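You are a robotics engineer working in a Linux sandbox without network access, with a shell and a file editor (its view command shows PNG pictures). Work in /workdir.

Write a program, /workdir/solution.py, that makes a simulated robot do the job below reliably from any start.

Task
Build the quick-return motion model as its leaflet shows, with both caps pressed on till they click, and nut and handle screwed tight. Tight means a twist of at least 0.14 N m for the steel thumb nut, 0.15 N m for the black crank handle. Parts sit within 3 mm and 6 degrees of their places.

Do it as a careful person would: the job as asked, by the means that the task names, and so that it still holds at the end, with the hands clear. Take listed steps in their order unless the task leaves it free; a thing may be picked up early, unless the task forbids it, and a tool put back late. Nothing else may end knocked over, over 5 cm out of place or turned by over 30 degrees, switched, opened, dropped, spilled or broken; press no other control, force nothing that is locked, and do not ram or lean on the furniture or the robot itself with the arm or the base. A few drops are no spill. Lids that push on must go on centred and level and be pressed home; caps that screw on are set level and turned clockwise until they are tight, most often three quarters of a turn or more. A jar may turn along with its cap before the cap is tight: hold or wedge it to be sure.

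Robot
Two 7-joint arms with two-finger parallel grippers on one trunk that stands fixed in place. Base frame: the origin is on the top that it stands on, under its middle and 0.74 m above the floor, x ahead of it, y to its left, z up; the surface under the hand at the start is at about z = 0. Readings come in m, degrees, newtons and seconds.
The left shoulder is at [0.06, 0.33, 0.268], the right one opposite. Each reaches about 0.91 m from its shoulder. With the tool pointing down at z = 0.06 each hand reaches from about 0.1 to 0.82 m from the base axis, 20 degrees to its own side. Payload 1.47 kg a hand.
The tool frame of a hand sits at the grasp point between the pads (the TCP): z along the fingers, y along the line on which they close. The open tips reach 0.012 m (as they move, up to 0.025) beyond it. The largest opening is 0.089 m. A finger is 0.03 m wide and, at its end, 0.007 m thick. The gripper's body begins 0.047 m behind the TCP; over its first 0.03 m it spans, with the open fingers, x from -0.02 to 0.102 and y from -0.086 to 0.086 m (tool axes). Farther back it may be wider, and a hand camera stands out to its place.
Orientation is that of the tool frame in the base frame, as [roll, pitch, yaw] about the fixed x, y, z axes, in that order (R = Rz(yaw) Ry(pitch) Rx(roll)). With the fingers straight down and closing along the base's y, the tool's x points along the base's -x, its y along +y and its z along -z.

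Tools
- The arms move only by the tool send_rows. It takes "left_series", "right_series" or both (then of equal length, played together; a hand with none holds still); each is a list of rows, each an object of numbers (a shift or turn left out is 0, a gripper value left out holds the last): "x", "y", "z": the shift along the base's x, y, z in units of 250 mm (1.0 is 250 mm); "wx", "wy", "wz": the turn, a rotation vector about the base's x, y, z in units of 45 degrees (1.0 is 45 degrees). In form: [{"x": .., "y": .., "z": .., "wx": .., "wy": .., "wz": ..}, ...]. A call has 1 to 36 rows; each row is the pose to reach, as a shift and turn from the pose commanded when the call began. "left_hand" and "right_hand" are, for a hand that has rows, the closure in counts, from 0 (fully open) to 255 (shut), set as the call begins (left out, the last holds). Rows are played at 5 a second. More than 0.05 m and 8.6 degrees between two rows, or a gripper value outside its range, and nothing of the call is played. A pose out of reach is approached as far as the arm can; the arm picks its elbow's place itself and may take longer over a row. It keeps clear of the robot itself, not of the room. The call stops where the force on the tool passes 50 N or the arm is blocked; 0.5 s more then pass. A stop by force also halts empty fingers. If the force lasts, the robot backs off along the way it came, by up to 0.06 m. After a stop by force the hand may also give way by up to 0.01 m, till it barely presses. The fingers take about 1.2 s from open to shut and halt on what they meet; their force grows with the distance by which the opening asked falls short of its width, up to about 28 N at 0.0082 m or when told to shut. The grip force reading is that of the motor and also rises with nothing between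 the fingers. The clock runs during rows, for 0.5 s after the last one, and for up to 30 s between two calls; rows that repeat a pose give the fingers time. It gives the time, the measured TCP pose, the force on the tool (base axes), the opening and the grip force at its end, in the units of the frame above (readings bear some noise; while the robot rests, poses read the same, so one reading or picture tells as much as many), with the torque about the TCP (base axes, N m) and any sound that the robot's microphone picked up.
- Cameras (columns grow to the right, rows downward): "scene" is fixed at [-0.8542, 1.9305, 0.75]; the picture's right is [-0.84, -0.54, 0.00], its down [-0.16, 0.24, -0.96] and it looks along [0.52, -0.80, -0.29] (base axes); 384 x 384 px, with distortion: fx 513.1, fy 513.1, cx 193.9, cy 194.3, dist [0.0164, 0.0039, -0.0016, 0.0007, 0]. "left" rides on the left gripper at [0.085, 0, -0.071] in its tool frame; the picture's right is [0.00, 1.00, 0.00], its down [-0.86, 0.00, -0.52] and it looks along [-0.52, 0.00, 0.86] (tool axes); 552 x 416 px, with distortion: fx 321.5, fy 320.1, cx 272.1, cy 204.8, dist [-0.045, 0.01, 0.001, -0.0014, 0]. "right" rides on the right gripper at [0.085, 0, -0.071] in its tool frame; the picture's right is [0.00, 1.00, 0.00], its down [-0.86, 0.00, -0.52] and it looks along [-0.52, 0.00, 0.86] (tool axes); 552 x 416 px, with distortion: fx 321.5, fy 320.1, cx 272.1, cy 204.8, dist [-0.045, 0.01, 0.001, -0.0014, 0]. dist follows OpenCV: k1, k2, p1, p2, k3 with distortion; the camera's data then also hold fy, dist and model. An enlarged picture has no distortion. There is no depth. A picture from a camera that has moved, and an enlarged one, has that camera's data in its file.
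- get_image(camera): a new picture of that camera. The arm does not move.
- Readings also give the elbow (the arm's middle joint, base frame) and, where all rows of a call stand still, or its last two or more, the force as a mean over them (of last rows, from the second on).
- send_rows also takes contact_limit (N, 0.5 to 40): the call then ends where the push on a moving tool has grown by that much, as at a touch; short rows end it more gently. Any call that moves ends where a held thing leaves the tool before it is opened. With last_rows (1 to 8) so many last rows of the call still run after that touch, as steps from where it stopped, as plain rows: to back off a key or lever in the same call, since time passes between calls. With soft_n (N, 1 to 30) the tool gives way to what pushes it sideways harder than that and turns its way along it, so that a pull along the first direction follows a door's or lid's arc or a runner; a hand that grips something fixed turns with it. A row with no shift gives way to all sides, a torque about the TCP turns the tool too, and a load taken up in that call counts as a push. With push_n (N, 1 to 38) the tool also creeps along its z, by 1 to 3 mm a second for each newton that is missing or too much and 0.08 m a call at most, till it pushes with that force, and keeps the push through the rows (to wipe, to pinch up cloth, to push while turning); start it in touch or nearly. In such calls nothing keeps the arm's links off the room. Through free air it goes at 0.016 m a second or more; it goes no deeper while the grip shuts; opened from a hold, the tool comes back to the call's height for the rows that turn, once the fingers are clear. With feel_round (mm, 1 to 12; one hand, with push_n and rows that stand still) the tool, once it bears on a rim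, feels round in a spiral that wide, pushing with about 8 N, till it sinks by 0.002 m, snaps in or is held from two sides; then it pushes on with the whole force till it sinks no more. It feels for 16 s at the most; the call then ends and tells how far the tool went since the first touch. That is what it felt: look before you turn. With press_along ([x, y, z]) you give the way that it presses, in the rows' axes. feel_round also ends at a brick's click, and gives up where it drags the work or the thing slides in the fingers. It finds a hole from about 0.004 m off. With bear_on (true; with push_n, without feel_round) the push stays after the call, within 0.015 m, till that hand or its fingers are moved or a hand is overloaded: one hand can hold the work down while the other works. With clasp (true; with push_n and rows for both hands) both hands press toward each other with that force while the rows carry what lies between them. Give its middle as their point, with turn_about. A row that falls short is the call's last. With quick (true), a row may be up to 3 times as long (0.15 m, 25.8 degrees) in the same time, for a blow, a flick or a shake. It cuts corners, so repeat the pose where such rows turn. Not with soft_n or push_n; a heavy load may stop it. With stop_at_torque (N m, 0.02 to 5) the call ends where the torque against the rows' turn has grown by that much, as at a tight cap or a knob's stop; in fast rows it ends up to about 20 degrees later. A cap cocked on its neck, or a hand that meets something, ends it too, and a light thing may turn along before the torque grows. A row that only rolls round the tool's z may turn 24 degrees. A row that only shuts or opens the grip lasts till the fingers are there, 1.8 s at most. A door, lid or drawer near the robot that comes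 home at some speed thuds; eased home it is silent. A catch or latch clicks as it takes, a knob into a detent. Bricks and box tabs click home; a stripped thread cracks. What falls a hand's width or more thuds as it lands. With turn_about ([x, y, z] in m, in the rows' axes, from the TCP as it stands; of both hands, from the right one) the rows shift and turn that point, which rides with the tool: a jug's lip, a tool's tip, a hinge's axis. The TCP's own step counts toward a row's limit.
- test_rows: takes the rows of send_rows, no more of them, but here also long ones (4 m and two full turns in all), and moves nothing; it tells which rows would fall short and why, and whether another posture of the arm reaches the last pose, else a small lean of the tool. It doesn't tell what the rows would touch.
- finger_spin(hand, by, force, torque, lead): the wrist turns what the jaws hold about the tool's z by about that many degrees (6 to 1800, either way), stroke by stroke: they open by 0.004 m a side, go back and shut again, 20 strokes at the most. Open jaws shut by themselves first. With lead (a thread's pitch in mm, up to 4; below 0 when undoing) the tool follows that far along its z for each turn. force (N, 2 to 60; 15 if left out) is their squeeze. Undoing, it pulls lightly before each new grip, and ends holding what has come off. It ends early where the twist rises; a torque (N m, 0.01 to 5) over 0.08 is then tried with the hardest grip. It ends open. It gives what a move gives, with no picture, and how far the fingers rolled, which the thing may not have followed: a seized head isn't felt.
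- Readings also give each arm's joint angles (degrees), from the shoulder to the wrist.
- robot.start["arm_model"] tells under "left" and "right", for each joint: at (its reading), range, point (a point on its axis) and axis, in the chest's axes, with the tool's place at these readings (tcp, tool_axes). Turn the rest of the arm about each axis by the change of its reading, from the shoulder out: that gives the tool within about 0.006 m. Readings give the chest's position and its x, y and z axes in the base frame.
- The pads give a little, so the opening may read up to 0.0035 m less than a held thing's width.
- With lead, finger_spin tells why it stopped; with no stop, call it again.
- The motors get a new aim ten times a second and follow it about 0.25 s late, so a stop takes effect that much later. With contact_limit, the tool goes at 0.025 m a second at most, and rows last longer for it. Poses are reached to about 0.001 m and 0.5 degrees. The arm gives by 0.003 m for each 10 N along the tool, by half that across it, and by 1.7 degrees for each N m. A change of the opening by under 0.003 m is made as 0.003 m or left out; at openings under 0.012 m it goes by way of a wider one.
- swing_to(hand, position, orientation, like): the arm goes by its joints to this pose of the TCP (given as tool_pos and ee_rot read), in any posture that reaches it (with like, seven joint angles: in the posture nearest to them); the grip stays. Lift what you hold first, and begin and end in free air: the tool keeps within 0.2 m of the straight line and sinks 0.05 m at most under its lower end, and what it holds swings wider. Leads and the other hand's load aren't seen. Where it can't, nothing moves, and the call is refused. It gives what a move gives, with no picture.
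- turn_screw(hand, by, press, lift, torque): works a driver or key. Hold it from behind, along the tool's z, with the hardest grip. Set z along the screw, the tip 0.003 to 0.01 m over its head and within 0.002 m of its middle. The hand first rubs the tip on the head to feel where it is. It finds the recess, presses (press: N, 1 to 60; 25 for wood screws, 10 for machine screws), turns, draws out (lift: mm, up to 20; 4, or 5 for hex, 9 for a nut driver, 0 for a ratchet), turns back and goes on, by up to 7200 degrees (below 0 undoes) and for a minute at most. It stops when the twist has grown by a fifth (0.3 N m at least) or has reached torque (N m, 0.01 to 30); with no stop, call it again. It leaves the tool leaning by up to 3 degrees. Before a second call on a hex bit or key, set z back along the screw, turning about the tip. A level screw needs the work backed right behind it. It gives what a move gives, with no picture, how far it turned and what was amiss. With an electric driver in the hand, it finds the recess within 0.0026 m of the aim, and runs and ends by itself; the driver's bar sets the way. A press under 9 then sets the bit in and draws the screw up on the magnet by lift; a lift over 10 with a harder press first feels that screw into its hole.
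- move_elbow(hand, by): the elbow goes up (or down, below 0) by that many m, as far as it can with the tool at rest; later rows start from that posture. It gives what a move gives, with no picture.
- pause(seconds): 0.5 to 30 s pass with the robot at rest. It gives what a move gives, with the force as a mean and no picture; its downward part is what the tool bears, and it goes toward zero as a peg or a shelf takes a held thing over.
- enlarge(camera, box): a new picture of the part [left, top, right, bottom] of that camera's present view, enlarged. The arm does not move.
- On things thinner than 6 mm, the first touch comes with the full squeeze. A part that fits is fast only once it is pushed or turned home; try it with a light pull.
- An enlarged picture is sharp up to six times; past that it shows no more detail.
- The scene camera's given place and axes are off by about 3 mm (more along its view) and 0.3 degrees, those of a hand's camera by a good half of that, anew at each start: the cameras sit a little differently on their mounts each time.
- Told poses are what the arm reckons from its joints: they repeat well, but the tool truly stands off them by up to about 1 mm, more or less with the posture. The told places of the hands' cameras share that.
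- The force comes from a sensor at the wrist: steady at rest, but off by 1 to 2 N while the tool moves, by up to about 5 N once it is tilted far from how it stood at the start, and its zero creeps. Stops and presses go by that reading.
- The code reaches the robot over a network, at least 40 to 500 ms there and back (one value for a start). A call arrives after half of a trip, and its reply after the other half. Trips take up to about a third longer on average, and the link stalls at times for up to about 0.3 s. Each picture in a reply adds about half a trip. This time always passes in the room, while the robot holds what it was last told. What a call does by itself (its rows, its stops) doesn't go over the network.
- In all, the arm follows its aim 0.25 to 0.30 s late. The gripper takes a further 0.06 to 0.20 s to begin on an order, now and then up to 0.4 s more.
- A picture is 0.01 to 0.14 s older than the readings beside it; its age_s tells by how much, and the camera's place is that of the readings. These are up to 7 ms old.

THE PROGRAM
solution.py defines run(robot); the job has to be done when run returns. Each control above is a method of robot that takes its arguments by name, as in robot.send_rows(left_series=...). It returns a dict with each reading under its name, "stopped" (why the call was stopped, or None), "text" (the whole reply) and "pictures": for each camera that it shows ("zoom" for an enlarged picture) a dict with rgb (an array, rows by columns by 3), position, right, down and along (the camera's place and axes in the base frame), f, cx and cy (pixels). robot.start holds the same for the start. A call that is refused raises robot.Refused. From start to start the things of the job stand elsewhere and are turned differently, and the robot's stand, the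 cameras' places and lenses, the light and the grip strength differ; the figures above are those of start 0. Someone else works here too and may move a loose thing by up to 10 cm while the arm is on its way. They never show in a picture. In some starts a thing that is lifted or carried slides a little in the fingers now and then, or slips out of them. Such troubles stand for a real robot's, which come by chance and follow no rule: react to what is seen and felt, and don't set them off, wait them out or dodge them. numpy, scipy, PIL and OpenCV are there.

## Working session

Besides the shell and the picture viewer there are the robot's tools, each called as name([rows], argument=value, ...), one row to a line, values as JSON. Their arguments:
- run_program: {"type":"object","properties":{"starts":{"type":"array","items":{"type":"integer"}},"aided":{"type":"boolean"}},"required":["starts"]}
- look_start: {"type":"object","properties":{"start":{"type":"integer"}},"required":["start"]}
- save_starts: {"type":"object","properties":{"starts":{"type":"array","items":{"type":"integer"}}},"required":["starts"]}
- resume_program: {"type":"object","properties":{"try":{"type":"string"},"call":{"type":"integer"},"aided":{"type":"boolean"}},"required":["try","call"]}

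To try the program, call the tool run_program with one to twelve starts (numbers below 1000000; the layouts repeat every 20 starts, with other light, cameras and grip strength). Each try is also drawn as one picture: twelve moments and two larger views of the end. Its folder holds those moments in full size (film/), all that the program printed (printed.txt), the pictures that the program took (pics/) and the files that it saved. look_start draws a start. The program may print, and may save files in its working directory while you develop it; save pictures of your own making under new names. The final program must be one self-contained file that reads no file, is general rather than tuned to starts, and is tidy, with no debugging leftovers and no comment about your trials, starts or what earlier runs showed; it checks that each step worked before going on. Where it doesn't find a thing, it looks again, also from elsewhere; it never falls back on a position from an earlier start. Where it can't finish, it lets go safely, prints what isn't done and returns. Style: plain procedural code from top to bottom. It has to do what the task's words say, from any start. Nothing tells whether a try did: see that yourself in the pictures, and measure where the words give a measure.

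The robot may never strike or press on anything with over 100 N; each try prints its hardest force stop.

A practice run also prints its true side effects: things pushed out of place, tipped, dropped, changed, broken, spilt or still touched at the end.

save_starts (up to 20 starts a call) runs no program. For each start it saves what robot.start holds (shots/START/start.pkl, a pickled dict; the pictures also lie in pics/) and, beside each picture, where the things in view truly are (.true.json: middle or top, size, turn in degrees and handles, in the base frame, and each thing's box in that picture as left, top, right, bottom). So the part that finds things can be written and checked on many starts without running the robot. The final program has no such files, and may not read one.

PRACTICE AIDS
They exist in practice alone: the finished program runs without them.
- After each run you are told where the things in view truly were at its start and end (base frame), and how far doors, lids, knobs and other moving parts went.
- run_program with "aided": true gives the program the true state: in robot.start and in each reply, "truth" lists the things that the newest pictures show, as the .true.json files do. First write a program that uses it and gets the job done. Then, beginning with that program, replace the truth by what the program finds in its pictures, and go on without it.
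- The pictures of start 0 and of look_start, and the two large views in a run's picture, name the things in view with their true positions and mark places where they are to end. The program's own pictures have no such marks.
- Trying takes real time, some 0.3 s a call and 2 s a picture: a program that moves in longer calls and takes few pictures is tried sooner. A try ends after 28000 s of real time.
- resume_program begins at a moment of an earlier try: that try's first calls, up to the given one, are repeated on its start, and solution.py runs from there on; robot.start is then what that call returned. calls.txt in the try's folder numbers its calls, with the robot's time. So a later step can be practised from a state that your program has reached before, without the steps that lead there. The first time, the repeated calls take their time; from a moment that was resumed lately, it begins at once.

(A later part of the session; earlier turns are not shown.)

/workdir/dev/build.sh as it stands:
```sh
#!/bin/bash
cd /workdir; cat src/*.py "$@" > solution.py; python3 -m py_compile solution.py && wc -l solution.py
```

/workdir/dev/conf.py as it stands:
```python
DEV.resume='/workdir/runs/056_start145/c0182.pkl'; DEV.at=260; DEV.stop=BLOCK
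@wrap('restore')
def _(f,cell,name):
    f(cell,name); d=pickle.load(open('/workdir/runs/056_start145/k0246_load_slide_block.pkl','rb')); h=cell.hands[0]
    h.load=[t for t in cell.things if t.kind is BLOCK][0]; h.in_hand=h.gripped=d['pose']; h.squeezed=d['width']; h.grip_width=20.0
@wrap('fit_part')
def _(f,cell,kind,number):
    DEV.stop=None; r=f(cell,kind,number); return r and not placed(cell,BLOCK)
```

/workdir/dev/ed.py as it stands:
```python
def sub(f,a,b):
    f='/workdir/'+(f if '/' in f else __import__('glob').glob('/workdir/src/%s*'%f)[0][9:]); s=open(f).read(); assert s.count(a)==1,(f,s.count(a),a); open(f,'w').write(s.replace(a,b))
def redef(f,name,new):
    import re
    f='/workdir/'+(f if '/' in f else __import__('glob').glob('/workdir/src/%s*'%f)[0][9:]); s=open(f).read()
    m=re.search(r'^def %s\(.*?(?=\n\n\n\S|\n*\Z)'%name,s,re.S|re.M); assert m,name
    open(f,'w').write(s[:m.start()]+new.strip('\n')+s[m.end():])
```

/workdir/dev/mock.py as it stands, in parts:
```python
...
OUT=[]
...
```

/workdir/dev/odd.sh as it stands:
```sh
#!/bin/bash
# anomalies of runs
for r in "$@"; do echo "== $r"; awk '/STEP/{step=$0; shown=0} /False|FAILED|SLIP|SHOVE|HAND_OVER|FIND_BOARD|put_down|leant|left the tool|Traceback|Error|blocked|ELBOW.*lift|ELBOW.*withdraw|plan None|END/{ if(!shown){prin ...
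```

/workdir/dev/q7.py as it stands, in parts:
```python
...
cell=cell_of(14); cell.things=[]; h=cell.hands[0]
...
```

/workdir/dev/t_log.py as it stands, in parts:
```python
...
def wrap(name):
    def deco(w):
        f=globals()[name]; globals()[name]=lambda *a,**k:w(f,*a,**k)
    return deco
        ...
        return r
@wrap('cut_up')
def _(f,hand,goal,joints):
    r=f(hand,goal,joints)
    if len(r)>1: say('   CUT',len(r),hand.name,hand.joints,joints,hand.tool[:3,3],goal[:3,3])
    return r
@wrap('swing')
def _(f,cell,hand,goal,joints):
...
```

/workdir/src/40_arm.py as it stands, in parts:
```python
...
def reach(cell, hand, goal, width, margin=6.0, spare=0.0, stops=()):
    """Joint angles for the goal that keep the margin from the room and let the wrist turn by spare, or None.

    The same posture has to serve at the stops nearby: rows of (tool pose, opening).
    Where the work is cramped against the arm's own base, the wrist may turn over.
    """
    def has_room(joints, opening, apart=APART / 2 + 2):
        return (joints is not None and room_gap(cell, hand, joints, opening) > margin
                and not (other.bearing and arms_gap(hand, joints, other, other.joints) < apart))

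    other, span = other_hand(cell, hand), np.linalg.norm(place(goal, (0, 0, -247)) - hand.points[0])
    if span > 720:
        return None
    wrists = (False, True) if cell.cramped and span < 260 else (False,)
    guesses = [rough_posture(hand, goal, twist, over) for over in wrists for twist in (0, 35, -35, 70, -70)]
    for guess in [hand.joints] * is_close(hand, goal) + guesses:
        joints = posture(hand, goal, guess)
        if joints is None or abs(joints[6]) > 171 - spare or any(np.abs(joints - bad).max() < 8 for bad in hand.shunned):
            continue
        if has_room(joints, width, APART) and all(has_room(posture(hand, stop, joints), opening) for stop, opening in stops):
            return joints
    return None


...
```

```bash
cd /workdir && python3 - <<'E'
exec(open('/workdir/dev/ed.py').read())
sub('40','''    wrists = (False, True) if cell.cramped and span < 260 else (False,)
''','''    wrists = (False, True) if cell.cramped and (span < 260 or hand.joints[5] < 0) else (False,)
''')
E
sed -n 60,120p dev/mock.py; cat dev/p1.py | head -40
```

```text
def _(f,cell,th):
    a=middle_of(th); r=f(cell,th); OUT.append('shove %s %s'%(r,(middle_of(th)-a).round()))
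    if r and (tilt_of(th.pose)<50 or 'arrow' in th.kind.name): th.pose=turned_about(th.pose,middle_of(th),turn_onto(th.pose[:3,2],Z)); th.pose=shifted(th.pose,-Z*height_over_floor(standing(cell),th.kind,th.pose))
    return r
for nm in ('hand_over','steady_arm','line_up','check_seated','press_on','adjust'):
    @wrap(nm)
    def _(f,*a,nm=nm):
        r=f(*a)
        if not r: OUT.append('[no %s]'%nm)
        return r
if os.environ.get('PM'):
    @wrap('seating_now')
    def _(f,cell,hand,seat):
        r=f(cell,hand,seat)
        if r is None:
            for a in hand.load.kind.alike:
                t=seat.pose@a@inverse(hand.in_hand)
                if lean_of(t)<40: print(hand.name,t[:3,3],heading(t[:3,0]),lean_of(t),[[None if q is None else round(room_gap(cell,hand,q,hand.grip_width+6)) for q in [posture(hand,t@pose((0,0,-b)),tw) for tw in (0,35,-35,70,-70)]] for b in (0,45)],len(hand.shunned),hand_gap(surroundings(standing(cell)),t,hand.grip_width+6))
        return r
for s in map(int,sys.argv[1:]):
    cell=cell_of(s); cell.robot=Mock(cell); OUT.clear(); t=time.time()
    for k,n in STEPS:
        OUT.append('| '+k.name.split()[-1][:3]); t1=time.time()
        if not fit_part(cell,k,n):
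            th=[t for t in cell.things if t.kind is k and not t.placed][0]; OUT.append('FAIL(%.0f at %s)'%(tilt_of(th.pose),middle_of(th).round())); th.pose=seat_of(cell,k,n).pose; th.placed=True
            for h in cell.hands: h.load=None; h.width=OPEN; h.bearing=False
        if os.environ.get("V"): print(" ".join(OUT[-30:])[-300:],flush=True)
        if time.time()-t1>12: OUT.append('%.0fs'%(time.time()-t1))
    o=[]
    for x in OUT:
        if x not in o[-4:] or x[0]=='|': o.append(x)
    print(s%20,'%.0fs %d'%(time.time()-t,cell.robot.n),' '.join(o),flush=True)
exec(open('/workdir/dev/lib.py').read())
KINDS={k.name:k for k in list(NAMES.values())+[REST,HOLDER]}
def cell_of(s):
    cell=new_cell(Record(start=start_of(0))); d=pickle.load(open((glob.glob(f'/workdir/runs/01[789]_start{s}/final.pkl')+['/workdir/runs/022_start15/c0064.pkl'])[0],'rb'))
    vars(cell).update(d['cell']); cell.leaflet_reach=LEAFLET_WIDTH/2+12; cell.things=[Record(kind=KINDS[n],pose=p,placed=q) for n,p,q in d['things']]; cell.board=[t for t in cell.things if t.kind is BOARD][0]
    for t in cell.things:
        if t.kind.fixed: t.pose=pose(t.pose[:3,3]*(1,1,t.kind in (REST,HOLDER)), turn(Z,heading(t.pose[:3,0])))
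    return cell
if __name__=='__main__':
  for s in map(int,sys.argv[1:]):
    cell=cell_of(s); out=[]
    for k,n in STEPS:
        th=[t for t in cell.things if t.kind is k and not t.placed][0]; seat=seat_of(cell,k,n); t=time.time(); p=plan_pick(cell,th,seat)
        if p is None: out.append('%s NONE(%.0f) %.0fs'%(k.name[-5:],tilt_of(th.pose),time.time()-t))
        else:
            w=seating(p.hand,k,inverse(p.frame),p.width,seat,surroundings([o for o in cell.things if o is not th],seat.pose[:3,3]),reach_checker(cell))
            out.append('%s %s%.1f+%d p%.0f %s %.0fs'%(k.name[-5:],p.hand.name[0],p.cost,p.opening-p.width,lean_of(p.frame),'LAY(%.0f)'%tilt_of(th.pose) if w is None else 's%d'%w.short,time.time()-t))
        th.pose=seat.pose; th.placed=True
    print(s,' | '.join(out))
```

```bash
cd /workdir && python3 - <<'E'
s=open('dev/mock.py').read()
if 'cut_up' not in s:
    s=s.replace("for nm in ('hand_over'","""@wrap('cut_up')
def _(f,hand,goal,joints):
    r=f(hand,goal,joints)
    if len(r)>1: OUT.append('cut%d%s'%(len(r),'L'*(hand.load is not None)))
    return r
for nm in ('hand_over'""")
open('dev/mock.py','w').write(s)
E
: > dev/conf.py; dev/build.sh dev/t_log.py; (timeout 550 python3 dev/mock.py 0 2 4 5 8 > /tmp/m1.txt 2>&1 & timeout 550 python3 dev/mock.py 1 11 14 17 19 > /tmp/m2.txt 2>&1; wait); cat /tmp/m1.txt /tmp/m2.txt | sed -E 's/\[ELBOW [^]]*\]\]/E/g; s/\[gap [^]]*\][^]]*\]\]/G/g' | cut -c1-420
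```

```text
2857 solution.py
0 39s 171 | whe l1.0 | pin l1.9p15 20s | arm l3.7+11 | blo l4.2 | rai cut2 r1.2 | rai r1.1 | ram r0.9 E | lin r1.1p15 | cap l0.6 lay 0 r0.9 | cap l5.8p45 lay 25 l0.6 | han l0.4 | nut l0.2 | arr r1.3 | arr r1.9
2 28s 180 | whe l0.7 E | pin l0.8 | arm l1.6 | blo l4.3+11p15 | rai r1.0 | rai l1.6 | ram r0.7 | lin r1.2p15 | cap r1.5 | cap cut2 l4.3p90 cut2L lay 25 r0.6 | han l0.6 | nut l2.5p15 cut2L lay 0 r0.2 | arr r5.5p30 | arr r1.9
4 17s 160 | whe l2.6p15 E | pin l0.8 | arm l1.0 | blo l2.7 | rai r2.9+11 | rai r1.4 | ram r0.8 | lin r1.4p15 | cap r1.0 | cap l0.9 | han l0.6 | nut l0.2 | arr r1.7 | arr r2.0
5 20s 165 | whe l0.8 | pin | arm l4.0+11 | blo r4.8+11p30 lay 0 r2.7 | rai r1.0 | rai r1.2 | ram r0.8 | lin r1.4p15 | cap r1.0 | cap l0.7 | han l0.4 | nut l0.6 | arr r2.2 E | arr l2.7
8 120s 200 | whe l1.2 E | pin l0.7 | arm l1.0 | blo l4.6+11 | rai r0.9 E | rai l4.1p15 | ram r0.7 | lin r1.7p15 | cap l0.6 lay 0 r1.2 | cap l5.9p165 E lay 100 l4.3p90 25 l0.6 19s | han l0.4 | nut l0.3 | arr r0.8 lay 0 r1.0 r1.7 cut2L lay 0 l5.9+11p30 78s | arr r1.8
1 82s 177 | whe l4.0p30 | pin l0.8 | arm l1.8 | blo l2.7 | rai r2.8+7p90 l3.8p165 G lay 175 l1.1p180 60s | rai r1.5 | ram r0.8 | lin r1.8p15 | cap l0.7 lay 0 r0.8 | cap r1.0 | han l0.4 | nut l0.2 | arr r1.2 | arr r1.5
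11 30s 188 | whe l0.9 | pin l0.8 | arm l2.9 | blo l4.8p75 cut6L lay 15 cut2 l2.8 | rai r2.2p15 | rai r3.9p15 E | ram l3.1p45 cut2 lay 0 l1.1 | lin r0.6 | cap r1.1 | cap l1.1 | han cut2 l1.5 | nut l1.9p15 lay 0 l0.2 | arr r1.2 E | arr r2.0
14 32s 183 | whe l2.7p15 E | pin l0.8 | arm l1.0 | blo l2.7 | rai r1.0 | rai r2.4p90 cut2 cut8L l3.2p165 G 16s | ram r1.0 | lin r0.8 | cap r1.3 | cap l0.7 | han r1.5 | nut l2.7p30 lay 5 r0.3 | arr r1.3 | arr r1.8
17 27s 166 | whe l1.1 E | pin r5.3p180 lay 115 l5.7+11p30 16s | arm l1.0 | blo r3.2 | rai r1.1 E | rai r2.3p15 E | ram r0.8 | lin r1.1+11 | cap r1.0 | cap l1.2 | han l0.8 | nut l0.2 | arr r1.5 E | arr r2.2
19 24s 165 | whe l1.2 E | pin r0.8 | arm l1.5 | blo l3.0 | rai r1.4 E | rai r1.3 cut2L E | ram r0.6 | lin r0.8 | cap r1.0 | cap l1.1 | han l0.6 | nut | arr r5.2+11p30 | arr r2.1
```

run_program(starts=[151,154,162,168,159,165,160,161], aided=true)

```text
start 151: the program ran to its end; ended at 1432 s after 688 calls; force stops 0; side effects: none; picture: runs/069_start151/film.png
truly, at the start (base frame, m): motion board middle [0.302, -0.085, 0.028], turned -92.0 degrees; blue crank wheel middle [0.243, 0.17, 0.027], turned -85.0 degrees; orange timing pin middle [0.458, 0.182, 0.026], turned 171.0 degrees; yellow slotted arm middle [0.247, 0.285, 0.02], turned 16.0 degrees; brass slide block middle [0.5, 0.252, 0.01], turned -131.0 degrees; guide rail middle [0.23, -0.327, 0.015], turned -81.0 degrees; guide rail middle [0.207, -0.434, 0.015], turned -39.0 degrees; green ram middle [0.406, -0.263, 0.016], turned 117.0 degrees; black link middle [0.232, -0.527, 0.021], turned 5.0 degrees; curved red arrow middle [0.321, -0.409, 0.014], turned 55.0 degrees; double red arrow middle [0.416, -0.522, 0.014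], turned 21.0 degrees; white push cap middle [0.349, 0.186, 0.015], turned 68.0 degrees; white push cap middle [0.24, 0.256, 0.015], turned 58.0 degrees; steel thumb nut middle [0.238, 0.362, 0.015], turned -121.0 degrees; black crank handle middle [0.344, 0.384, 0.015], turned -176.0 degrees; motion model leaflet middle [0.61, -0.137, 0.133], turned -85.0 degrees
truly, at the end (base frame, m): motion board middle [0.302, -0.085, 0.028], turned -92.0 degrees; blue crank wheel middle [0.336, -0.057, 0.038], turned -94.0 degrees; orange timing pin middle [0.303, -0.055, 0.026], turned 165.0 degrees; yellow slotted arm middle [0.358, -0.057, 0.048], turned -80.0 degrees; brass slide block middle [0.358, -0.058, 0.042], turned 9.0 degrees; guide rail middle [0.262, -0.187, 0.023], turned -92.0 degrees; guide rail middle [0.264, -0.148, 0.023], turned -92.0 degrees; green ram middle [0.302, -0.169, 0.038], turned 87.0 degrees; black link middle [0.339, -0.163, 0.048], turned 9.0 degrees; curved red arrow middle [0.279, -0.051, 0.022], turned -92.0 degrees; double red arrow middle [0.261, -0.219, 0.022], turned 88.0 degrees; white push cap middle [0.376, -0.158, 0.058], turned 35.0 degrees; white push cap middle [0.302, -0.169, 0.058], turned 11.0 degrees; steel thumb nut middle [0.34, 0.044, 0.051], turned -122.0 degrees; black crank handle middle [0.358, -0.058, 0.058], turned 31.0 degrees; parts board middle [0.33, 0.24, 0.014], turned -85.0 degrees
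The model is built: both caps clicked, and the nut and the handle are tight.

start 154: the program ran to its end; ended at 1133 s after 645 calls; force stops 0; side effects: none; picture: runs/069_start154/film.png
truly, at the start (base frame, m): motion board middle [0.311, -0.04, 0.028], turned -90.0 degrees; blue crank wheel middle [0.188, 0.192, 0.026], turned 39.0 degrees; orange timing pin middle [0.386, 0.227, 0.026], turned 20.0 degrees; yellow slotted arm middle [0.315, 0.365, 0.027], turned 22.0 degrees; brass slide block middle [0.305, 0.187, 0.013], turned -130.0 degrees; guide rail middle [0.174, -0.296, 0.006], turned -138.0 degrees; guide rail middle [0.318, -0.23, 0.015], turned 92.0 degrees; green ram middle [0.405, -0.306, 0.03], turned 179.0 degrees; black link middle [0.271, -0.433, 0.021], turned 0.0 degrees; curved red arrow middle [0.512, -0.357, 0.014], turned -71.0 degrees; double red arrow middle [0.392, -0.422, 0.014], turned 140.0 degrees; white push cap middle [0.322, 0.288, 0.015], turned 93.0 degrees; white push cap middle [0.339, 0.248, 0.015], turned 111.0 degrees; steel thumb nut middle [0.523, 0.341, 0.01], turned -103.0 degrees; black crank handle middle [0.46, 0.135, 0.015], turned 71.0 degrees; motion model leaflet middle [0.63, -0.055, 0.133], turned -91.0 degrees
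truly, at the end (base frame, m): motion board middle [0.311, -0.04, 0.028], turned -90.0 degrees; blue crank wheel middle [0.343, -0.01, 0.038], turned -91.0 degrees; orange timing pin middle [0.31, -0.01, 0.026], turned 15.0 degrees; yellow slotted arm middle [0.365, -0.01, 0.049], turned -78.0 degrees; brass slide block middle [0.365, -0.011, 0.042], turned -168.0 degrees; guide rail middle [0.275, -0.144, 0.023], turned -90.0 degrees; guide rail middle [0.275, -0.105, 0.023], turned 90.0 degrees; green ram middle [0.314, -0.125, 0.038], turned -90.0 degrees; black link middle [0.351, -0.117, 0.048], turned 11.0 degrees; curved red arrow middle [0.286, -0.007, 0.022], turned -90.0 degrees; double red arrow middle [0.275, -0.176, 0.022], turned 90.0 degrees; white push cap middle [0.314, -0.125, 0.058], turned 48.0 degrees; white push cap middle [0.387, -0.11, 0.058], turned 81.0 degrees; steel thumb nut middle [0.343, 0.09, 0.051], turned -167.0 degrees; black crank handle middle [0.365, -0.011, 0.058], turned 16.0 degrees; parts board middle [0.356, -0.355, 0.009], turned -90.0 degrees
The model is built: both caps clicked, and the nut and the handle are tight.

start 162: the program ran to its end; ended at 1174 s after 650 calls; force stops 0; side effects: none; picture: runs/069_start162/film.png
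truly, at the start (base frame, m): motion board middle [0.263, -0.013, 0.028], turned -178.0 degrees; blue crank wheel middle [0.264, 0.263, 0.027], turned -90.0 degrees; orange timing pin middle [0.296, 0.418, 0.026], turned 128.0 degrees; yellow slotted arm middle [0.363, 0.408, 0.02], turned 86.0 degrees; brass slide block middle [0.273, 0.182, 0.005], turned -178.0 degrees; guide rail middle [0.256, -0.27, 0.015], turned -97.0 degrees; guide rail middle [0.397, -0.187, 0.015], turned 61.0 degrees; green ram middle [0.373, -0.398, 0.03], turned 44.0 degrees; black link middle [0.256, -0.382, 0.021], turned 5.0 degrees; curved red arrow middle [0.417, -0.279, 0.014], turned 33.0 degrees; double red arrow middle [0.475, -0.396, 0.014], turned -150.0 degrees; white push cap middle [0.332, 0.47, 0.008], turned 2.0 degrees; white push cap middle [0.478, 0.198, 0.015], turned -150.0 degrees; steel thumb nut middle [0.226, 0.356, 0.015], turned -150.0 degrees; black crank handle middle [0.476, 0.406, 0.019], turned -73.0 degrees; motion model leaflet middle [0.626, 0.01, 0.133], turned -90.0 degrees
truly, at the end (base frame, m): motion board middle [0.262, -0.012, 0.028], turned -178.0 degrees; blue crank wheel middle [0.293, -0.043, 0.038], turned -178.0 degrees; orange timing pin middle [0.292, -0.01, 0.026], turned 36.0 degrees; yellow slotted arm middle [0.294, -0.065, 0.049], turned -166.0 degrees; brass slide block middle [0.294, -0.065, 0.042], turned -164.0 degrees; guide rail middle [0.197, 0.022, 0.023], turned -178.0 degrees; guide rail middle [0.157, 0.021, 0.023], turned -178.0 degrees; green ram middle [0.178, -0.018, 0.038], turned -178.0 degrees; black link middle [0.187, -0.054, 0.048], turned 103.0 degrees; curved red arrow middle [0.294, 0.014, 0.022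], turned -178.0 degrees; double red arrow middle [0.125, 0.02, 0.022], turned 2.0 degrees; white push cap middle [0.178, -0.018, 0.058], turned -97.0 degrees; white push cap middle [0.195, -0.091, 0.058], turned -135.0 degrees; steel thumb nut middle [0.393, -0.039, 0.051], turned 109.0 degrees; black crank handle middle [0.294, -0.065, 0.058], turned -159.0 degrees; parts board middle [0.356, 0.325, 0.014], turned -90.0 degrees
The model is built: both caps clicked, and the nut and the handle are tight.

start 168: the program ran to its end; ended at 1898 s after 949 calls; force stops 0; side effects: none; picture: runs/069_start168/film.png
truly, at the start (base frame, m): motion board middle [0.254, -0.035, 0.028], turned -178.0 degrees; blue crank wheel middle [0.291, 0.273, 0.027], turned 97.0 degrees; orange timing pin middle [0.278, 0.196, 0.026], turned 25.0 degrees; yellow slotted arm middle [0.356, 0.363, 0.03], turned 0.0 degrees; brass slide block middle [0.459, 0.415, 0.009], turned -155.0 degrees; guide rail middle [0.268, -0.254, 0.015], turned -91.0 degrees; guide rail middle [0.187, -0.341, 0.015], turned -33.0 degrees; green ram middle [0.472, -0.475, 0.03], turned 32.0 degrees; black link middle [0.251, -0.432, 0.021], turned -1.0 degrees; curved red arrow middle [0.438, -0.272, 0.014], turned -133.0 degrees; double red arrow middle [0.362, -0.399, 0.014], turned -91.0 degrees; white push cap middle [0.505, 0.334, 0.015], turned -172.0 degrees; white push cap middle [0.167, 0.206, 0.007], turned -71.0 degrees; steel thumb nut middle [0.236, 0.162, 0.015], turned -43.0 degrees; black crank handle middle [0.453, 0.278, 0.019], turned -33.0 degrees; motion model leaflet middle [0.627, -0.036, 0.133], turned -90.0 degrees
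truly, at the end (base frame, m): motion board middle [0.254, -0.035, 0.028], turned -178.0 degrees; blue crank wheel middle [0.285, -0.066, 0.038], turned -179.0 degrees; orange timing pin middle [0.284, -0.033, 0.026], turned -32.0 degrees; yellow slotted arm middle [0.287, -0.088, 0.049], turned -165.0 degrees; brass slide block middle [0.286, -0.088, 0.042], turned -164.0 degrees; guide rail middle [0.149, -0.003, 0.023], turned -178.0 degrees; guide rail middle [0.189, -0.002, 0.023], turned -178.0 degrees; green ram middle [0.17, -0.041, 0.038], turned -178.0 degrees; black link middle [0.179, -0.078, 0.048], turned 103.0 degrees; curved red arrow middle [0.286, -0.009, 0.022], turned -177.0 degrees; double red arrow middle [0.117, -0.005, 0.022], turned 2.0 degrees; white push cap middle [0.187, -0.114, 0.058], turned 175.0 degrees; white push cap middle [0.17, -0.041, 0.058], turned 62.0 degrees; steel thumb nut middle [0.385, -0.062, 0.051], turned -63.0 degrees; black crank handle middle [0.285, -0.088, 0.058], turned -114.0 degrees; parts board middle [0.338, -0.355, 0.009], turned -91.0 degrees
The model is built: both caps clicked, and the nut and the handle are tight.

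start 159: the program ran to its end; ended at 1176 s after 582 calls; force stops 0; side effects: none; picture: runs/069_start159/film.png
truly, at the start (base frame, m): motion board middle [0.287, -0.146, 0.028], turned -92.0 degrees; blue crank wheel middle [0.193, 0.136, 0.027], turned 46.0 degrees; orange timing pin middle [0.363, 0.063, 0.026], turned 147.0 degrees; yellow slotted arm middle [0.321, 0.322, 0.02], turned 108.0 degrees; brass slide block middle [0.352, 0.119, 0.013], turned 1.0 degrees; guide rail middle [0.487, -0.555, 0.015], turned 177.0 degrees; guide rail middle [0.312, -0.381, 0.015], turned 90.0 degrees; green ram middle [0.297, -0.425, 0.03], turned -109.0 degrees; black link middle [0.271, -0.533, 0.021], turned 0.0 degrees; curved red arrow middle [0.473, -0.43, 0.014], turned 43.0 degrees; double red arrow middle [0.194, -0.444, 0.014], turned 159.0 degrees; white push cap middle [0.409, 0.15, 0.015], turned 109.0 degrees; white push cap middle [0.302, 0.174, 0.015], turned 92.0 degrees; steel thumb nut middle [0.456, 0.118, 0.015], turned 107.0 degrees; black crank handle middle [0.436, 0.251, 0.019], turned -61.0 degrees; parts board middle [0.318, 0.19, 0.014], turned -101.0 degrees
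truly, at the end (base frame, m): motion board middle [0.286, -0.145, 0.028], turned -91.0 degrees; blue crank wheel middle [0.319, -0.116, 0.038], turned -92.0 degrees; orange timing pin middle [0.286, -0.115, 0.026], turned 104.0 degrees; yellow slotted arm middle [0.341, -0.116, 0.048], turned -79.0 degrees; brass slide block middle [0.341, -0.117, 0.042], turned -78.0 degrees; guide rail middle [0.248, -0.248, 0.023], turned -91.0 degrees; guide rail middle [0.249, -0.208, 0.023], turned 89.0 degrees; green ram middle [0.288, -0.23, 0.038], turned -91.0 degrees; black link middle [0.324, -0.224, 0.048], turned 10.0 degrees; curved red arrow middle [0.262, -0.112, 0.022], turned -91.0 degrees; double red arrow middle [0.247, -0.28, 0.022], turned -91.0 degrees; white push cap middle [0.288, -0.23, 0.058], turned 79.0 degrees; white push cap middle [0.36, -0.217, 0.058], turned 46.0 degrees; steel thumb nut middle [0.321, -0.016, 0.051], turned 78.0 degrees; black crank handle middle [0.341, -0.117, 0.058], turned -117.0 degrees; parts board middle [0.356, -0.455, 0.009], turned -90.0 degrees
The model is built: both caps clicked, and the nut and the handle are tight.

start 165: the program ran to its end; ended at 1126 s after 660 calls; force stops 0; side effects: none; picture: runs/069_start165/film.png
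truly, at the start (base frame, m): motion board middle [0.271, -0.044, 0.028], turned -89.0 degrees; blue crank wheel middle [0.282, 0.282, 0.027], turned -91.0 degrees; orange timing pin middle [0.513, 0.258, 0.026], turned -29.0 degrees; yellow slotted arm middle [0.269, 0.392, 0.025], turned 13.0 degrees; brass slide block middle [0.194, 0.253, 0.011], turned -42.0 degrees; guide rail middle [0.33, -0.29, 0.015], turned 157.0 degrees; guide rail middle [0.318, -0.395, 0.015], turned -94.0 degrees; green ram middle [0.437, -0.481, 0.03], turned -71.0 degrees; black link middle [0.235, -0.437, 0.021], turned -1.0 degrees; curved red arrow middle [0.208, -0.269, 0.014], turned -153.0 degrees; double red arrow middle [0.491, -0.351, 0.012], turned -148.0 degrees; white push cap middle [0.541, 0.316, 0.007], turned -179.0 degrees; white push cap middle [0.287, 0.152, 0.007], turned 6.0 degrees; steel thumb nut middle [0.375, 0.277, 0.015], turned 91.0 degrees; black crank handle middle [0.467, 0.359, 0.019], turned -98.0 degrees; parts board middle [0.321, -0.36, 0.009], turned -91.0 degrees
truly, at the end (base frame, m): motion board middle [0.27, -0.044, 0.028], turned -89.0 degrees; blue crank wheel middle [0.302, -0.013, 0.038], turned -90.0 degrees; orange timing pin middle [0.269, -0.014, 0.026], turned -103.0 degrees; yellow slotted arm middle [0.324, -0.013, 0.049], turned -76.0 degrees; brass slide block middle [0.324, -0.013, 0.042], turned 104.0 degrees; guide rail middle [0.236, -0.109, 0.023], turned 92.0 degrees; guide rail middle [0.237, -0.148, 0.023], turned -89.0 degrees; green ram middle [0.275, -0.128, 0.038], turned -89.0 degrees; black link middle [0.312, -0.12, 0.048], turned 12.0 degrees; curved red arrow middle [0.245, -0.012, 0.022], turned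 -89.0 degrees; double red arrow middle [0.237, -0.181, 0.022], turned -89.0 degrees; white push cap middle [0.275, -0.128, 0.058], turned -67.0 degrees; white push cap middle [0.348, -0.113, 0.058], turned -24.0 degrees; steel thumb nut middle [0.299, 0.087, 0.051], turned -111.0 degrees; black crank handle middle [0.324, -0.013, 0.058], turned -166.0 degrees; parts board middle [0.356, 0.319, 0.014], turned -88.0 degrees
The model is built: both caps clicked, and the nut and the handle are tight.

start 160: the program ran to its end; ended at 1668 s after 655 calls; force stops 0; side effects: none; picture: runs/069_start160/film.png
truly, at the start (base frame, m): motion board middle [0.297, 0.051, 0.028], turned -91.0 degrees; blue crank wheel middle [0.306, 0.329, 0.027], turned -14.0 degrees; orange timing pin middle [0.239, 0.41, 0.026], turned 116.0 degrees; yellow slotted arm middle [0.41, 0.437, 0.025], turned 11.0 degrees; brass slide block middle [0.298, 0.51, 0.01], turned 171.0 degrees; guide rail middle [0.331, -0.186, 0.015], turned -112.0 degrees; guide rail middle [0.459, -0.256, 0.015], turned 125.0 degrees; green ram middle [0.216, -0.174, 0.03], turned -95.0 degrees; black link middle [0.227, -0.348, 0.021], turned -7.0 degrees; curved red arrow middle [0.427, -0.394, 0.014], turned 91.0 degrees; double red arrow middle [0.334, -0.34, 0.014], turned -43.0 degrees; white push cap middle [0.422, 0.23, 0.008], turned -5.0 degrees; white push cap middle [0.319, 0.569, 0.007], turned -173.0 degrees; steel thumb nut middle [0.454, 0.275, 0.015], turned 52.0 degrees; black crank handle middle [0.434, 0.329, 0.019], turned -110.0 degrees; parts board middle [0.34, 0.372, 0.014], turned -91.0 degrees
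truly, at the end (base frame, m): motion board middle [0.296, 0.051, 0.028], turned -90.0 degrees; blue crank wheel middle [0.328, 0.081, 0.038], turned -91.0 degrees; orange timing pin middle [0.295, 0.081, 0.026], turned 70.0 degrees; yellow slotted arm middle [0.35, 0.081, 0.048], turned -78.0 degrees; brass slide block middle [0.351, 0.08, 0.042], turned 14.0 degrees; guide rail middle [0.26, -0.013, 0.023], turned -90.0 degrees; guide rail middle [0.259, -0.053, 0.023], turned 90.0 degrees; green ram middle [0.299, -0.033, 0.038], turned -91.0 degrees; black link middle [0.335, -0.027, 0.048], turned 11.0 degrees; curved red arrow middle [0.271, 0.084, 0.022], turned -90.0 degrees; double red arrow middle [0.259, -0.084, 0.022], turned -90.0 degrees; white push cap middle [0.372, -0.02, 0.058], turned 173.0 degrees; white push cap middle [0.299, -0.033, 0.058], turned 82.0 degrees; steel thumb nut middle [0.329, 0.181, 0.051], turned -120.0 degrees; black crank handle middle [0.35, 0.08, 0.058], turned -165.0 degrees; parts board middle [0.34, 0.372, 0.014], turned -91.0 degrees
The model is built: both caps clicked, and the nut and the handle are tight.

start 161: the program ran to its end; ended at 1593 s after 757 calls; force stops 0; side effects: none; picture: runs/069_start161/film.png
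truly, at the start (base frame, m): motion board middle [0.281, 0.054, 0.028], turned -87.0 degrees; blue crank wheel middle [0.206, 0.369, 0.027], turned -8.0 degrees; orange timing pin middle [0.359, 0.287, 0.026], turned -138.0 degrees; yellow slotted arm middle [0.457, 0.438, 0.02], turned -28.0 degrees; brass slide block middle [0.29, 0.29, 0.013], turned -7.0 degrees; guide rail middle [0.343, -0.209, 0.015], turned 11.0 degrees; guide rail middle [0.487, -0.374, 0.006], turned -93.0 degrees; green ram middle [0.474, -0.254, 0.03], turned -89.0 degrees; black link middle [0.225, -0.346, 0.021], turned -4.0 degrees; curved red arrow middle [0.257, -0.189, 0.014], turned -135.0 degrees; double red arrow middle [0.345, -0.362, 0.014], turned -173.0 degrees; white push cap middle [0.226, 0.234, 0.007], turned -50.0 degrees; white push cap middle [0.478, 0.394, 0.015], turned 178.0 degrees; steel thumb nut middle [0.428, 0.36, 0.015], turned 112.0 degrees; black crank handle middle [0.333, 0.384, 0.019], turned 106.0 degrees; parts board middle [0.323, 0.41, 0.014], turned -81.0 degrees
truly, at the end (base frame, m): motion board middle [0.281, 0.054, 0.028], turned -87.0 degrees; blue crank wheel middle [0.312, 0.085, 0.038], turned -87.0 degrees; orange timing pin middle [0.279, 0.083, 0.026], turned -142.0 degrees; yellow slotted arm middle [0.333, 0.087, 0.049], turned -75.0 degrees; brass slide block middle [0.333, 0.086, 0.042], turned -74.0 degrees; guide rail middle [0.249, -0.013, 0.023], turned -87.0 degrees; guide rail middle [0.251, -0.052, 0.023], turned -87.0 degrees; green ram middle [0.289, -0.031, 0.038], turned -87.0 degrees; black link middle [0.325, -0.021, 0.048], turned 15.0 degrees; curved red arrow middle [0.255, 0.085, 0.022], turned -88.0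 degrees; double red arrow middle [0.252, -0.084, 0.022], turned -87.0 degrees; white push cap middle [0.361, -0.012, 0.058], turned 105.0 degrees; white push cap middle [0.289, -0.031, 0.058], turned 107.0 degrees; steel thumb nut middle [0.306, 0.185, 0.051], turned 77.0 degrees; black crank handle middle [0.333, 0.086, 0.058], turned 42.0 degrees; parts board middle [0.323, 0.41, 0.014], turned -81.0 degrees
The model is built: both caps clicked, and the nut and the handle are tight.
```

```bash
cd /workdir && N=12 W=120 dev/odd.sh 069_start151 069_start154 069_start162 069_start168 069_start159 069_start165 069_start160 069_start161; grep -h -E "leant|hardest press" runs/069_*/log.txt | cut -c1-220 | head; grep -c REFUSED runs/069_*/log.txt; grep -c CUT runs/069_*/log.txt
```

```text
== 069_start151
 179 282 STEP slide block 0
 202 329 put_down True [ 453.2 -145.4 64.3] lean 50
 237 399 STEP guide rail 0
 245 421 grip False w 88.7/12.0
 251 430 inspect guide rail False [ 206.5 -434.3 14.5] s0.00 err [-77.5 -55.3 -0.5] tilt 0/0
 334 552 STEP ram 0
 357 605 put_down True [309.6 227.7 74.6] lean 55
 560 1049 STEP thumb nut 0
 581 1098 put_down True [447.8 -72.3 81.5] lean 15
 651 1374 STEP curved arrow 0
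 683 1431 END real 2310 cpu 192 rss 469
== 069_start154
 253 330 STEP guide rail 1
 259 338 plan None
 294 407 HAND_OVER True
 516 807 STEP thumb nut 0
 540 846 put_down True [ 359.7 -269.6 88.6] lean 20
 573 1047 STEP double arrow 0
 605 1087 TRAVEL FAILED right [ 274.4 -176.2 122.5] -> [ 249.2 -246.4 87.5] lean 0 yaw 0
 608 1088 STEP curved arrow 0
 641 1133 END real 2010 cpu 205 rss 472
== 069_start162
 0 0 TRAVEL FAILED right [ 442.9 -135.4 272.5] -> [ 343.5 -330. 315.8] lean 31 yaw 0
 30 19 TRAVEL FAILED left [343.1 109.8 315.8] -> [ 286.9 -235.4 315.8] lean 31 yaw 25
 86 103 STEP crank wheel 0
 100 125 ELBOW left lift fetch [ 78.3 -85.6 -75.5 169.7 -74.9 88.1 68.1] [ 81.3 -87.5 -61.3 165.8 -61.5 94.2 68.5]
 431 604 STEP push cap 1
 453 646 ELBOW left withdraw put_down [ 32.8 72.9 64.2 100.5 -126.5 105.5 131.2] [ 30.2 85.9 77.8 104.5 -139.3 120.9 124
 455 649 put_down True [ 315. -221.5 60.5] lean 65
 521 830 STEP thumb nut 0
 544 873 put_down True [ 378.9 -238.5 89.4] lean 15
 578 1072 STEP double arrow 0
 594 1106 TRAVEL FAILED right [169. -19.4 188.5] -> [79.5 40.5 78.4] lean 30 yaw 92
 607 1123 TRAVEL FAILED right [124.1 65.1 98.3] -> [124. 65. 87.6] lean 30 yaw 92
== 069_start168
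 65 47 STEP crank wheel 0
 79 101 ELBOW left lift fetch [ 76.7 -85.9 -75.6 169.3 -75.3 88.5 73. ] [ 79.6 -87.7 -61.6 165.4 -62. 94.5 73.3]
 237 342 STEP guide rail 1
 246 360 TRAVEL FAILED right [ 286.6 -246.9 215.1] -> [ 267.8 -253.8 80.5] lean 0 yaw -1
 246 360 grip False w 88.7/12.0
 285 413 STEP ram 0
 301 440 . swing_to {'hand': 'right'} | stopped (right hand): the held thing left the tool {} at [ 438.5 -257.1 132.1] F
 302 442 CLEAR_AFTER_SLIP None
 306 446 inspect ram False [ 438.6 -257. 30.1] s0.00 err [-85.4 -4. 17.1] tilt 0/90
 335 501 put_down True [326.9 252.6 84.4] lean 40
 368 558 STEP link 0
 381 582 ELBOW right lift fetch [ 32. -94.1 -76. 171.5 -77. 95.6 25.1] [ 36.8 -94.4 -61. 167.2 -62.7 100. 26.7]
== 069_start159
 64 50 STEP crank wheel 0
 79 110 ELBOW left lift fetch [116.4 -85.2 -75. 170. -74.6 87.6 62.4] [119.3 -87.1 -60.8 166.1 -61.1 93.6 62.8]
 547 1122 STEP curved arrow 0
 578 1176 END real 2020 cpu 146 rss 482
== 069_start165
 178 220 STEP slide block 0
 201 264 put_down True [423.9 -23.2 76.9] lean 30
 270 341 STEP guide rail 1
 306 380 TRAVEL FAILED right [ 235.5 -148.7 123. ] -> [ 237.2 -218.7 88.3] lean 0 yaw 1
 439 570 STEP push cap 1
 464 618 put_down True [459.2 -64.3 83. ] lean 15
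 486 657 put_down True [446.7 -99.8 52.3] lean 65
 586 1030 STEP double arrow 0
 603 1053 TRAVEL FAILED right [ 502.9 -363.3 143.5] -> [ 251.8 -225.3 73.9] lean 0 yaw 1
 623 1073 STEP curved arrow 0
 656 1126 END real 1941 cpu 161 rss 507
== 069_start160
 198 359 STEP guide rail 0
 199 363 TRAVEL FAILED right [ 370.4 -150.2 260.3] -> [ 283.3 -184.5 128.3] lean 21 yaw -2
 278 478 STEP ram 0
 283 490 TRAVEL FAILED right [ 234.9 -180.1 215.2] -> [ 216.1 -174.3 92. ] lean 0 yaw -5
 283 490 grip False w 88.8/26.0
 362 632 STEP push cap 0
 384 683 put_down True [467.6 19.1 80.5] lean 20
 503 995 STEP thumb nut 0
 527 1159 screw_on False sank 8.3
 544 1259 CLEAR_AFTER_SLIP None
   (x2)
 618 1605 STEP curved arrow 0
== 069_start161
 173 248 STEP slide block 0
 185 273 ELBOW left lift fetch [ 66.7 -64.7 -71.8 169.6 -67.6 68.2 49.5] [ 65.6 -70.9 -58.1 166.4 -55. 78.3 47.2]
 202 296 STEP guide rail 0
 203 300 TRAVEL FAILED right [ 400.5 -448.2 389.4] -> [ 296.8 -203.4 127.2] lean 21 yaw -7
 219 328 . send_rows {} | row 5 (right hand): the held thing left the tool {'heard': 'thud'} at [ 342.9 -209.2 115.6] F 
 220 330 CLEAR_AFTER_SLIP None
 261 384 STEP guide rail 1
 278 418 plan None
 278 418 HAND_OVER False
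 285 464 put_down True [ 384.3 -282.5 88.3] lean 0
 286 465 TRAVEL FAILED right [ 384.3 -282.6 122.6] -> [ 322.6 -225.9 129.5] lean 21 yaw -13
 305 498 plan None
runs/069_start151/log.txt:5
runs/069_start154/log.txt:4
runs/069_start159/log.txt:4
runs/069_start160/log.txt:4
runs/069_start161/log.txt:4
runs/069_start162/log.txt:5
runs/069_start165/log.txt:4
runs/069_start168/log.txt:17
runs/069_start151/log.txt:1
runs/069_start154/log.txt:2
runs/069_start159/log.txt:3
runs/069_start160/log.txt:0
runs/069_start161/log.txt:1
runs/069_start162/log.txt:3
runs/069_start165/log.txt:4
runs/069_start168/log.txt:5
```

```bash
cd /workdir && python3 - <<'E'
import glob,re,numpy as np
np.set_printoptions(precision=0,suppress=True,linewidth=220)
R=[]
for f in sorted(glob.glob('/workdir/runs/069_*/swings.txt')):
    for l in open(f):
        h=l.split('[')[0].split(); A=[np.array(x.split(),float) for x in re.findall(r'\[([^\]]*)\]',l)]
        R.append((f.split('/')[-2][-3:],int(h[0]),h[1],float(h[2]),float(h[3]),*A))
res=np.array([r[3] for r in R]); print(len(R),np.percentile(res,[5,25,50,75,90,95,99]).round(2).tolist())
big=[r for r in R if r[3]>1.2 and r[4]<2]
print(len(big))
for r in sorted(big,key=lambda r:-r[3])[:25]: print(*r[:5],r[5],r[6],'err %.0f'%np.abs(r[6]-r[7]).max(),r[8],r[9])
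E
```

```text
1674 [-0.07, 0.09, 0.33, 0.8, 1.28, 1.58, 3.29]
159
160 38 right 4.45 0.39 [ -2. -27.   0. 128.   0.  80.  -0.] [-34. -89.   0. 163.  17.  80. -33.] err 1 [ 400. -339.  320.] [ 254. -379.  316.]
160 23 right 4.36 0.4 [  5. -52.  35. 147.  13.  53.  29.] [ -2. -27.   0. 128.   0.  80.   0.] err 0 [ 344. -110.  316.] [ 400. -340.  320.]
151 15 right 4.0 0.56 [  1. -69.  -1. 161.  -1.  57.   0.] [  5. -52.  35. 147.  13.  53.  29.] err 1 [ 344. -330.  316.] [ 344. -110.  316.]
151 22 right 3.89 0.39 [  6. -52.  34. 148.  12.  52.  30.] [ -2. -27.   0. 128.   0.  80.  -0.] err 0 [ 343. -111.  316.] [ 400. -340.  320.]
160 16 right 3.79 0.56 [  0. -68.   0. 160.   0.  57.   0.] [  5. -52.  35. 147.  13.  53.  29.] err 0 [ 344. -330.  316.] [ 344. -110.  316.]
160 59 left 3.71 0.37 [ -66.  -37.   -0.  138.   28.   91. -114.] [ 51. -82.   0. 161. -24.  81.  50.] err 2 [264. 507. 316.] [254. 241. 316.]
160 52 right 3.68 0.33 [-34. -89.   0. 163.  17.  81. -33.] [  8. -77.  35. 154.  22.  70.  24.] err 1 [ 254. -379.  316.] [ 254. -139.  316.]
160 45 left 3.61 0.37 [-32. -58.  -1. 156.  18.  57. -39.] [ -67.  -37.    0.  138.   28.   91. -114.] err 0 [343. 451. 316.] [264. 507. 316.]
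160 9 left 3.55 0.6 [  53.  -28.  -43.  132.  -20.   70. -160.] [  0. -69.   0. 161.  -0.  57.   0.] err 0 [432. 311. 249.] [344. 330. 316.]
151 8 left 3.38 0.63 [  29.    1.    5.  111.   -0.   68. -146.] [  0. -69.   0. 161.  -0.  57.   0.] err 0 [458.  64. 256.] [344. 330. 316.]
159 58 left 3.38 0.33 [ 33. -90.  -0. 163. -17.  81.  32.] [ 74. -36.   0. 141. -32.  69.  84.] err 4 [254. 284. 316.] [254.  43. 316.]
151 51 right 3.27 0.37 [ -7. -79. -34. 154. -23.  71. -22.] [ 37. -88.   0. 163. -18.  81.  36.] err 2 [ 254. -515.  316.] [ 254. -275.  316.]
151 37 right 3.2 0.36 [-39. -53.  -1. 153.  22.  57. -49.] [ -6. -80. -35. 154. -24.  72. -21.] err 1 [ 344. -485.  316.] [ 254. -515.  316.]
151 58 left 3.2 0.41 [-10. -93.  -0. 164.   5.  79. -10.] [ 71. -50.   0. 149. -31.  72.  78.] err 2 [254. 345. 316.] [254. 105. 316.]
151 44 left 3.1 0.36 [ 48. -41.   2. 146. -27.  57.  61.] [-11. -93.   0. 164.   6.  79. -11.] err 1 [344. 110. 316.] [254. 345. 316.]
161 331 right 3.01 0.29 [ 27. -17.  -1. 155.  -0.  42. -81.] [ 28.  -7.   0. 164. 136.  73. 106.] err 4 [ 356. -189.  115.] [366.  -3. 207.]
161 278 right 2.95 0.26 [ -4.   4.   4. 134.  -1.  42. -80.] [ 27.  -6.   0. 163. 135.  73. 106.] err 7 [ 494. -326.  107.] [368.  -3. 207.]
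161 23 right 2.87 0.39 [  5. -52.  35. 147.  12.  53.  29.] [ -2. -27.   0. 128.   0.  80.  -0.] err 0 [ 344. -110.  316.] [ 400. -340.  320.]
161 38 right 2.85 0.38 [ -2. -27.   0. 128.   0.  79.  -0.] [-32. -90.   0. 163.  16.  80. -32.] err 1 [ 400. -339.  320.] [ 254. -376.  316.]
151 180 left 2.68 0.8 [ 49.  11.  13. 120.  -4.  49. -16.] [ 10. -13.   0. 159.  -0.  13.   0.] err 0 [ 293. -102.  131.] [455. 261. 123.]
159 8 left 2.66 0.59 [  26.   -2.    5.  117.    0.   65. -149.] [ -0. -69.   0. 161.   0.  57.  -0.] err 0 [454.  90. 242.] [344. 330. 316.]
159 15 right 2.64 0.53 [  0. -69.   0. 161.  -0.  57.   0.] [ 50. -41.   0. 146. -28.  57.  62.] err 2 [ 344. -330.  316.] [ 344. -110.  316.]
159 44 left 2.64 0.35 [ 48. -41.   2. 146. -27.  56.  61.] [ 33. -90.   0. 163. -16.  80.  32.] err 1 [343. 110. 316.] [254. 283. 316.]
159 37 right 2.61 0.36 [-50. -42.  -0. 146.  28.  58. -62.] [-72. -45.  -0. 146.  31.  71. -80.] err 2 [ 343. -547.  316.] [ 254. -577.  316.]
159 22 right 2.56 0.4 [ 48. -41.   2. 146. -26.  57.  61.] [ -2. -27.   0. 128.   0.  80.   0.] err 0 [ 344. -110.  316.] [ 400. -340.  320.]
```

```bash
cd /workdir && cp -r src bak/src14 && cat dev/build.sh && cat dev/conf.py && dev/build.sh && wc solution.py && python3 -m py_compile solution.py && awk 'length>120' solution.py | wc -l && (python3 -m pyflakes solution.py 2>&1 | head -20); grep -n "DEV\|truth\|open(\|pickle\|imwrite\|TODO\|start [0-9]" solution.py | head -20
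```

```text
#!/bin/bash
cd /workdir; cat src/*.py "$@" > solution.py; python3 -m py_compile solution.py && wc -l solution.py
2691 solution.py
  2691  17707 139714 solution.py
54
python3.13: No module named pyflakes
```

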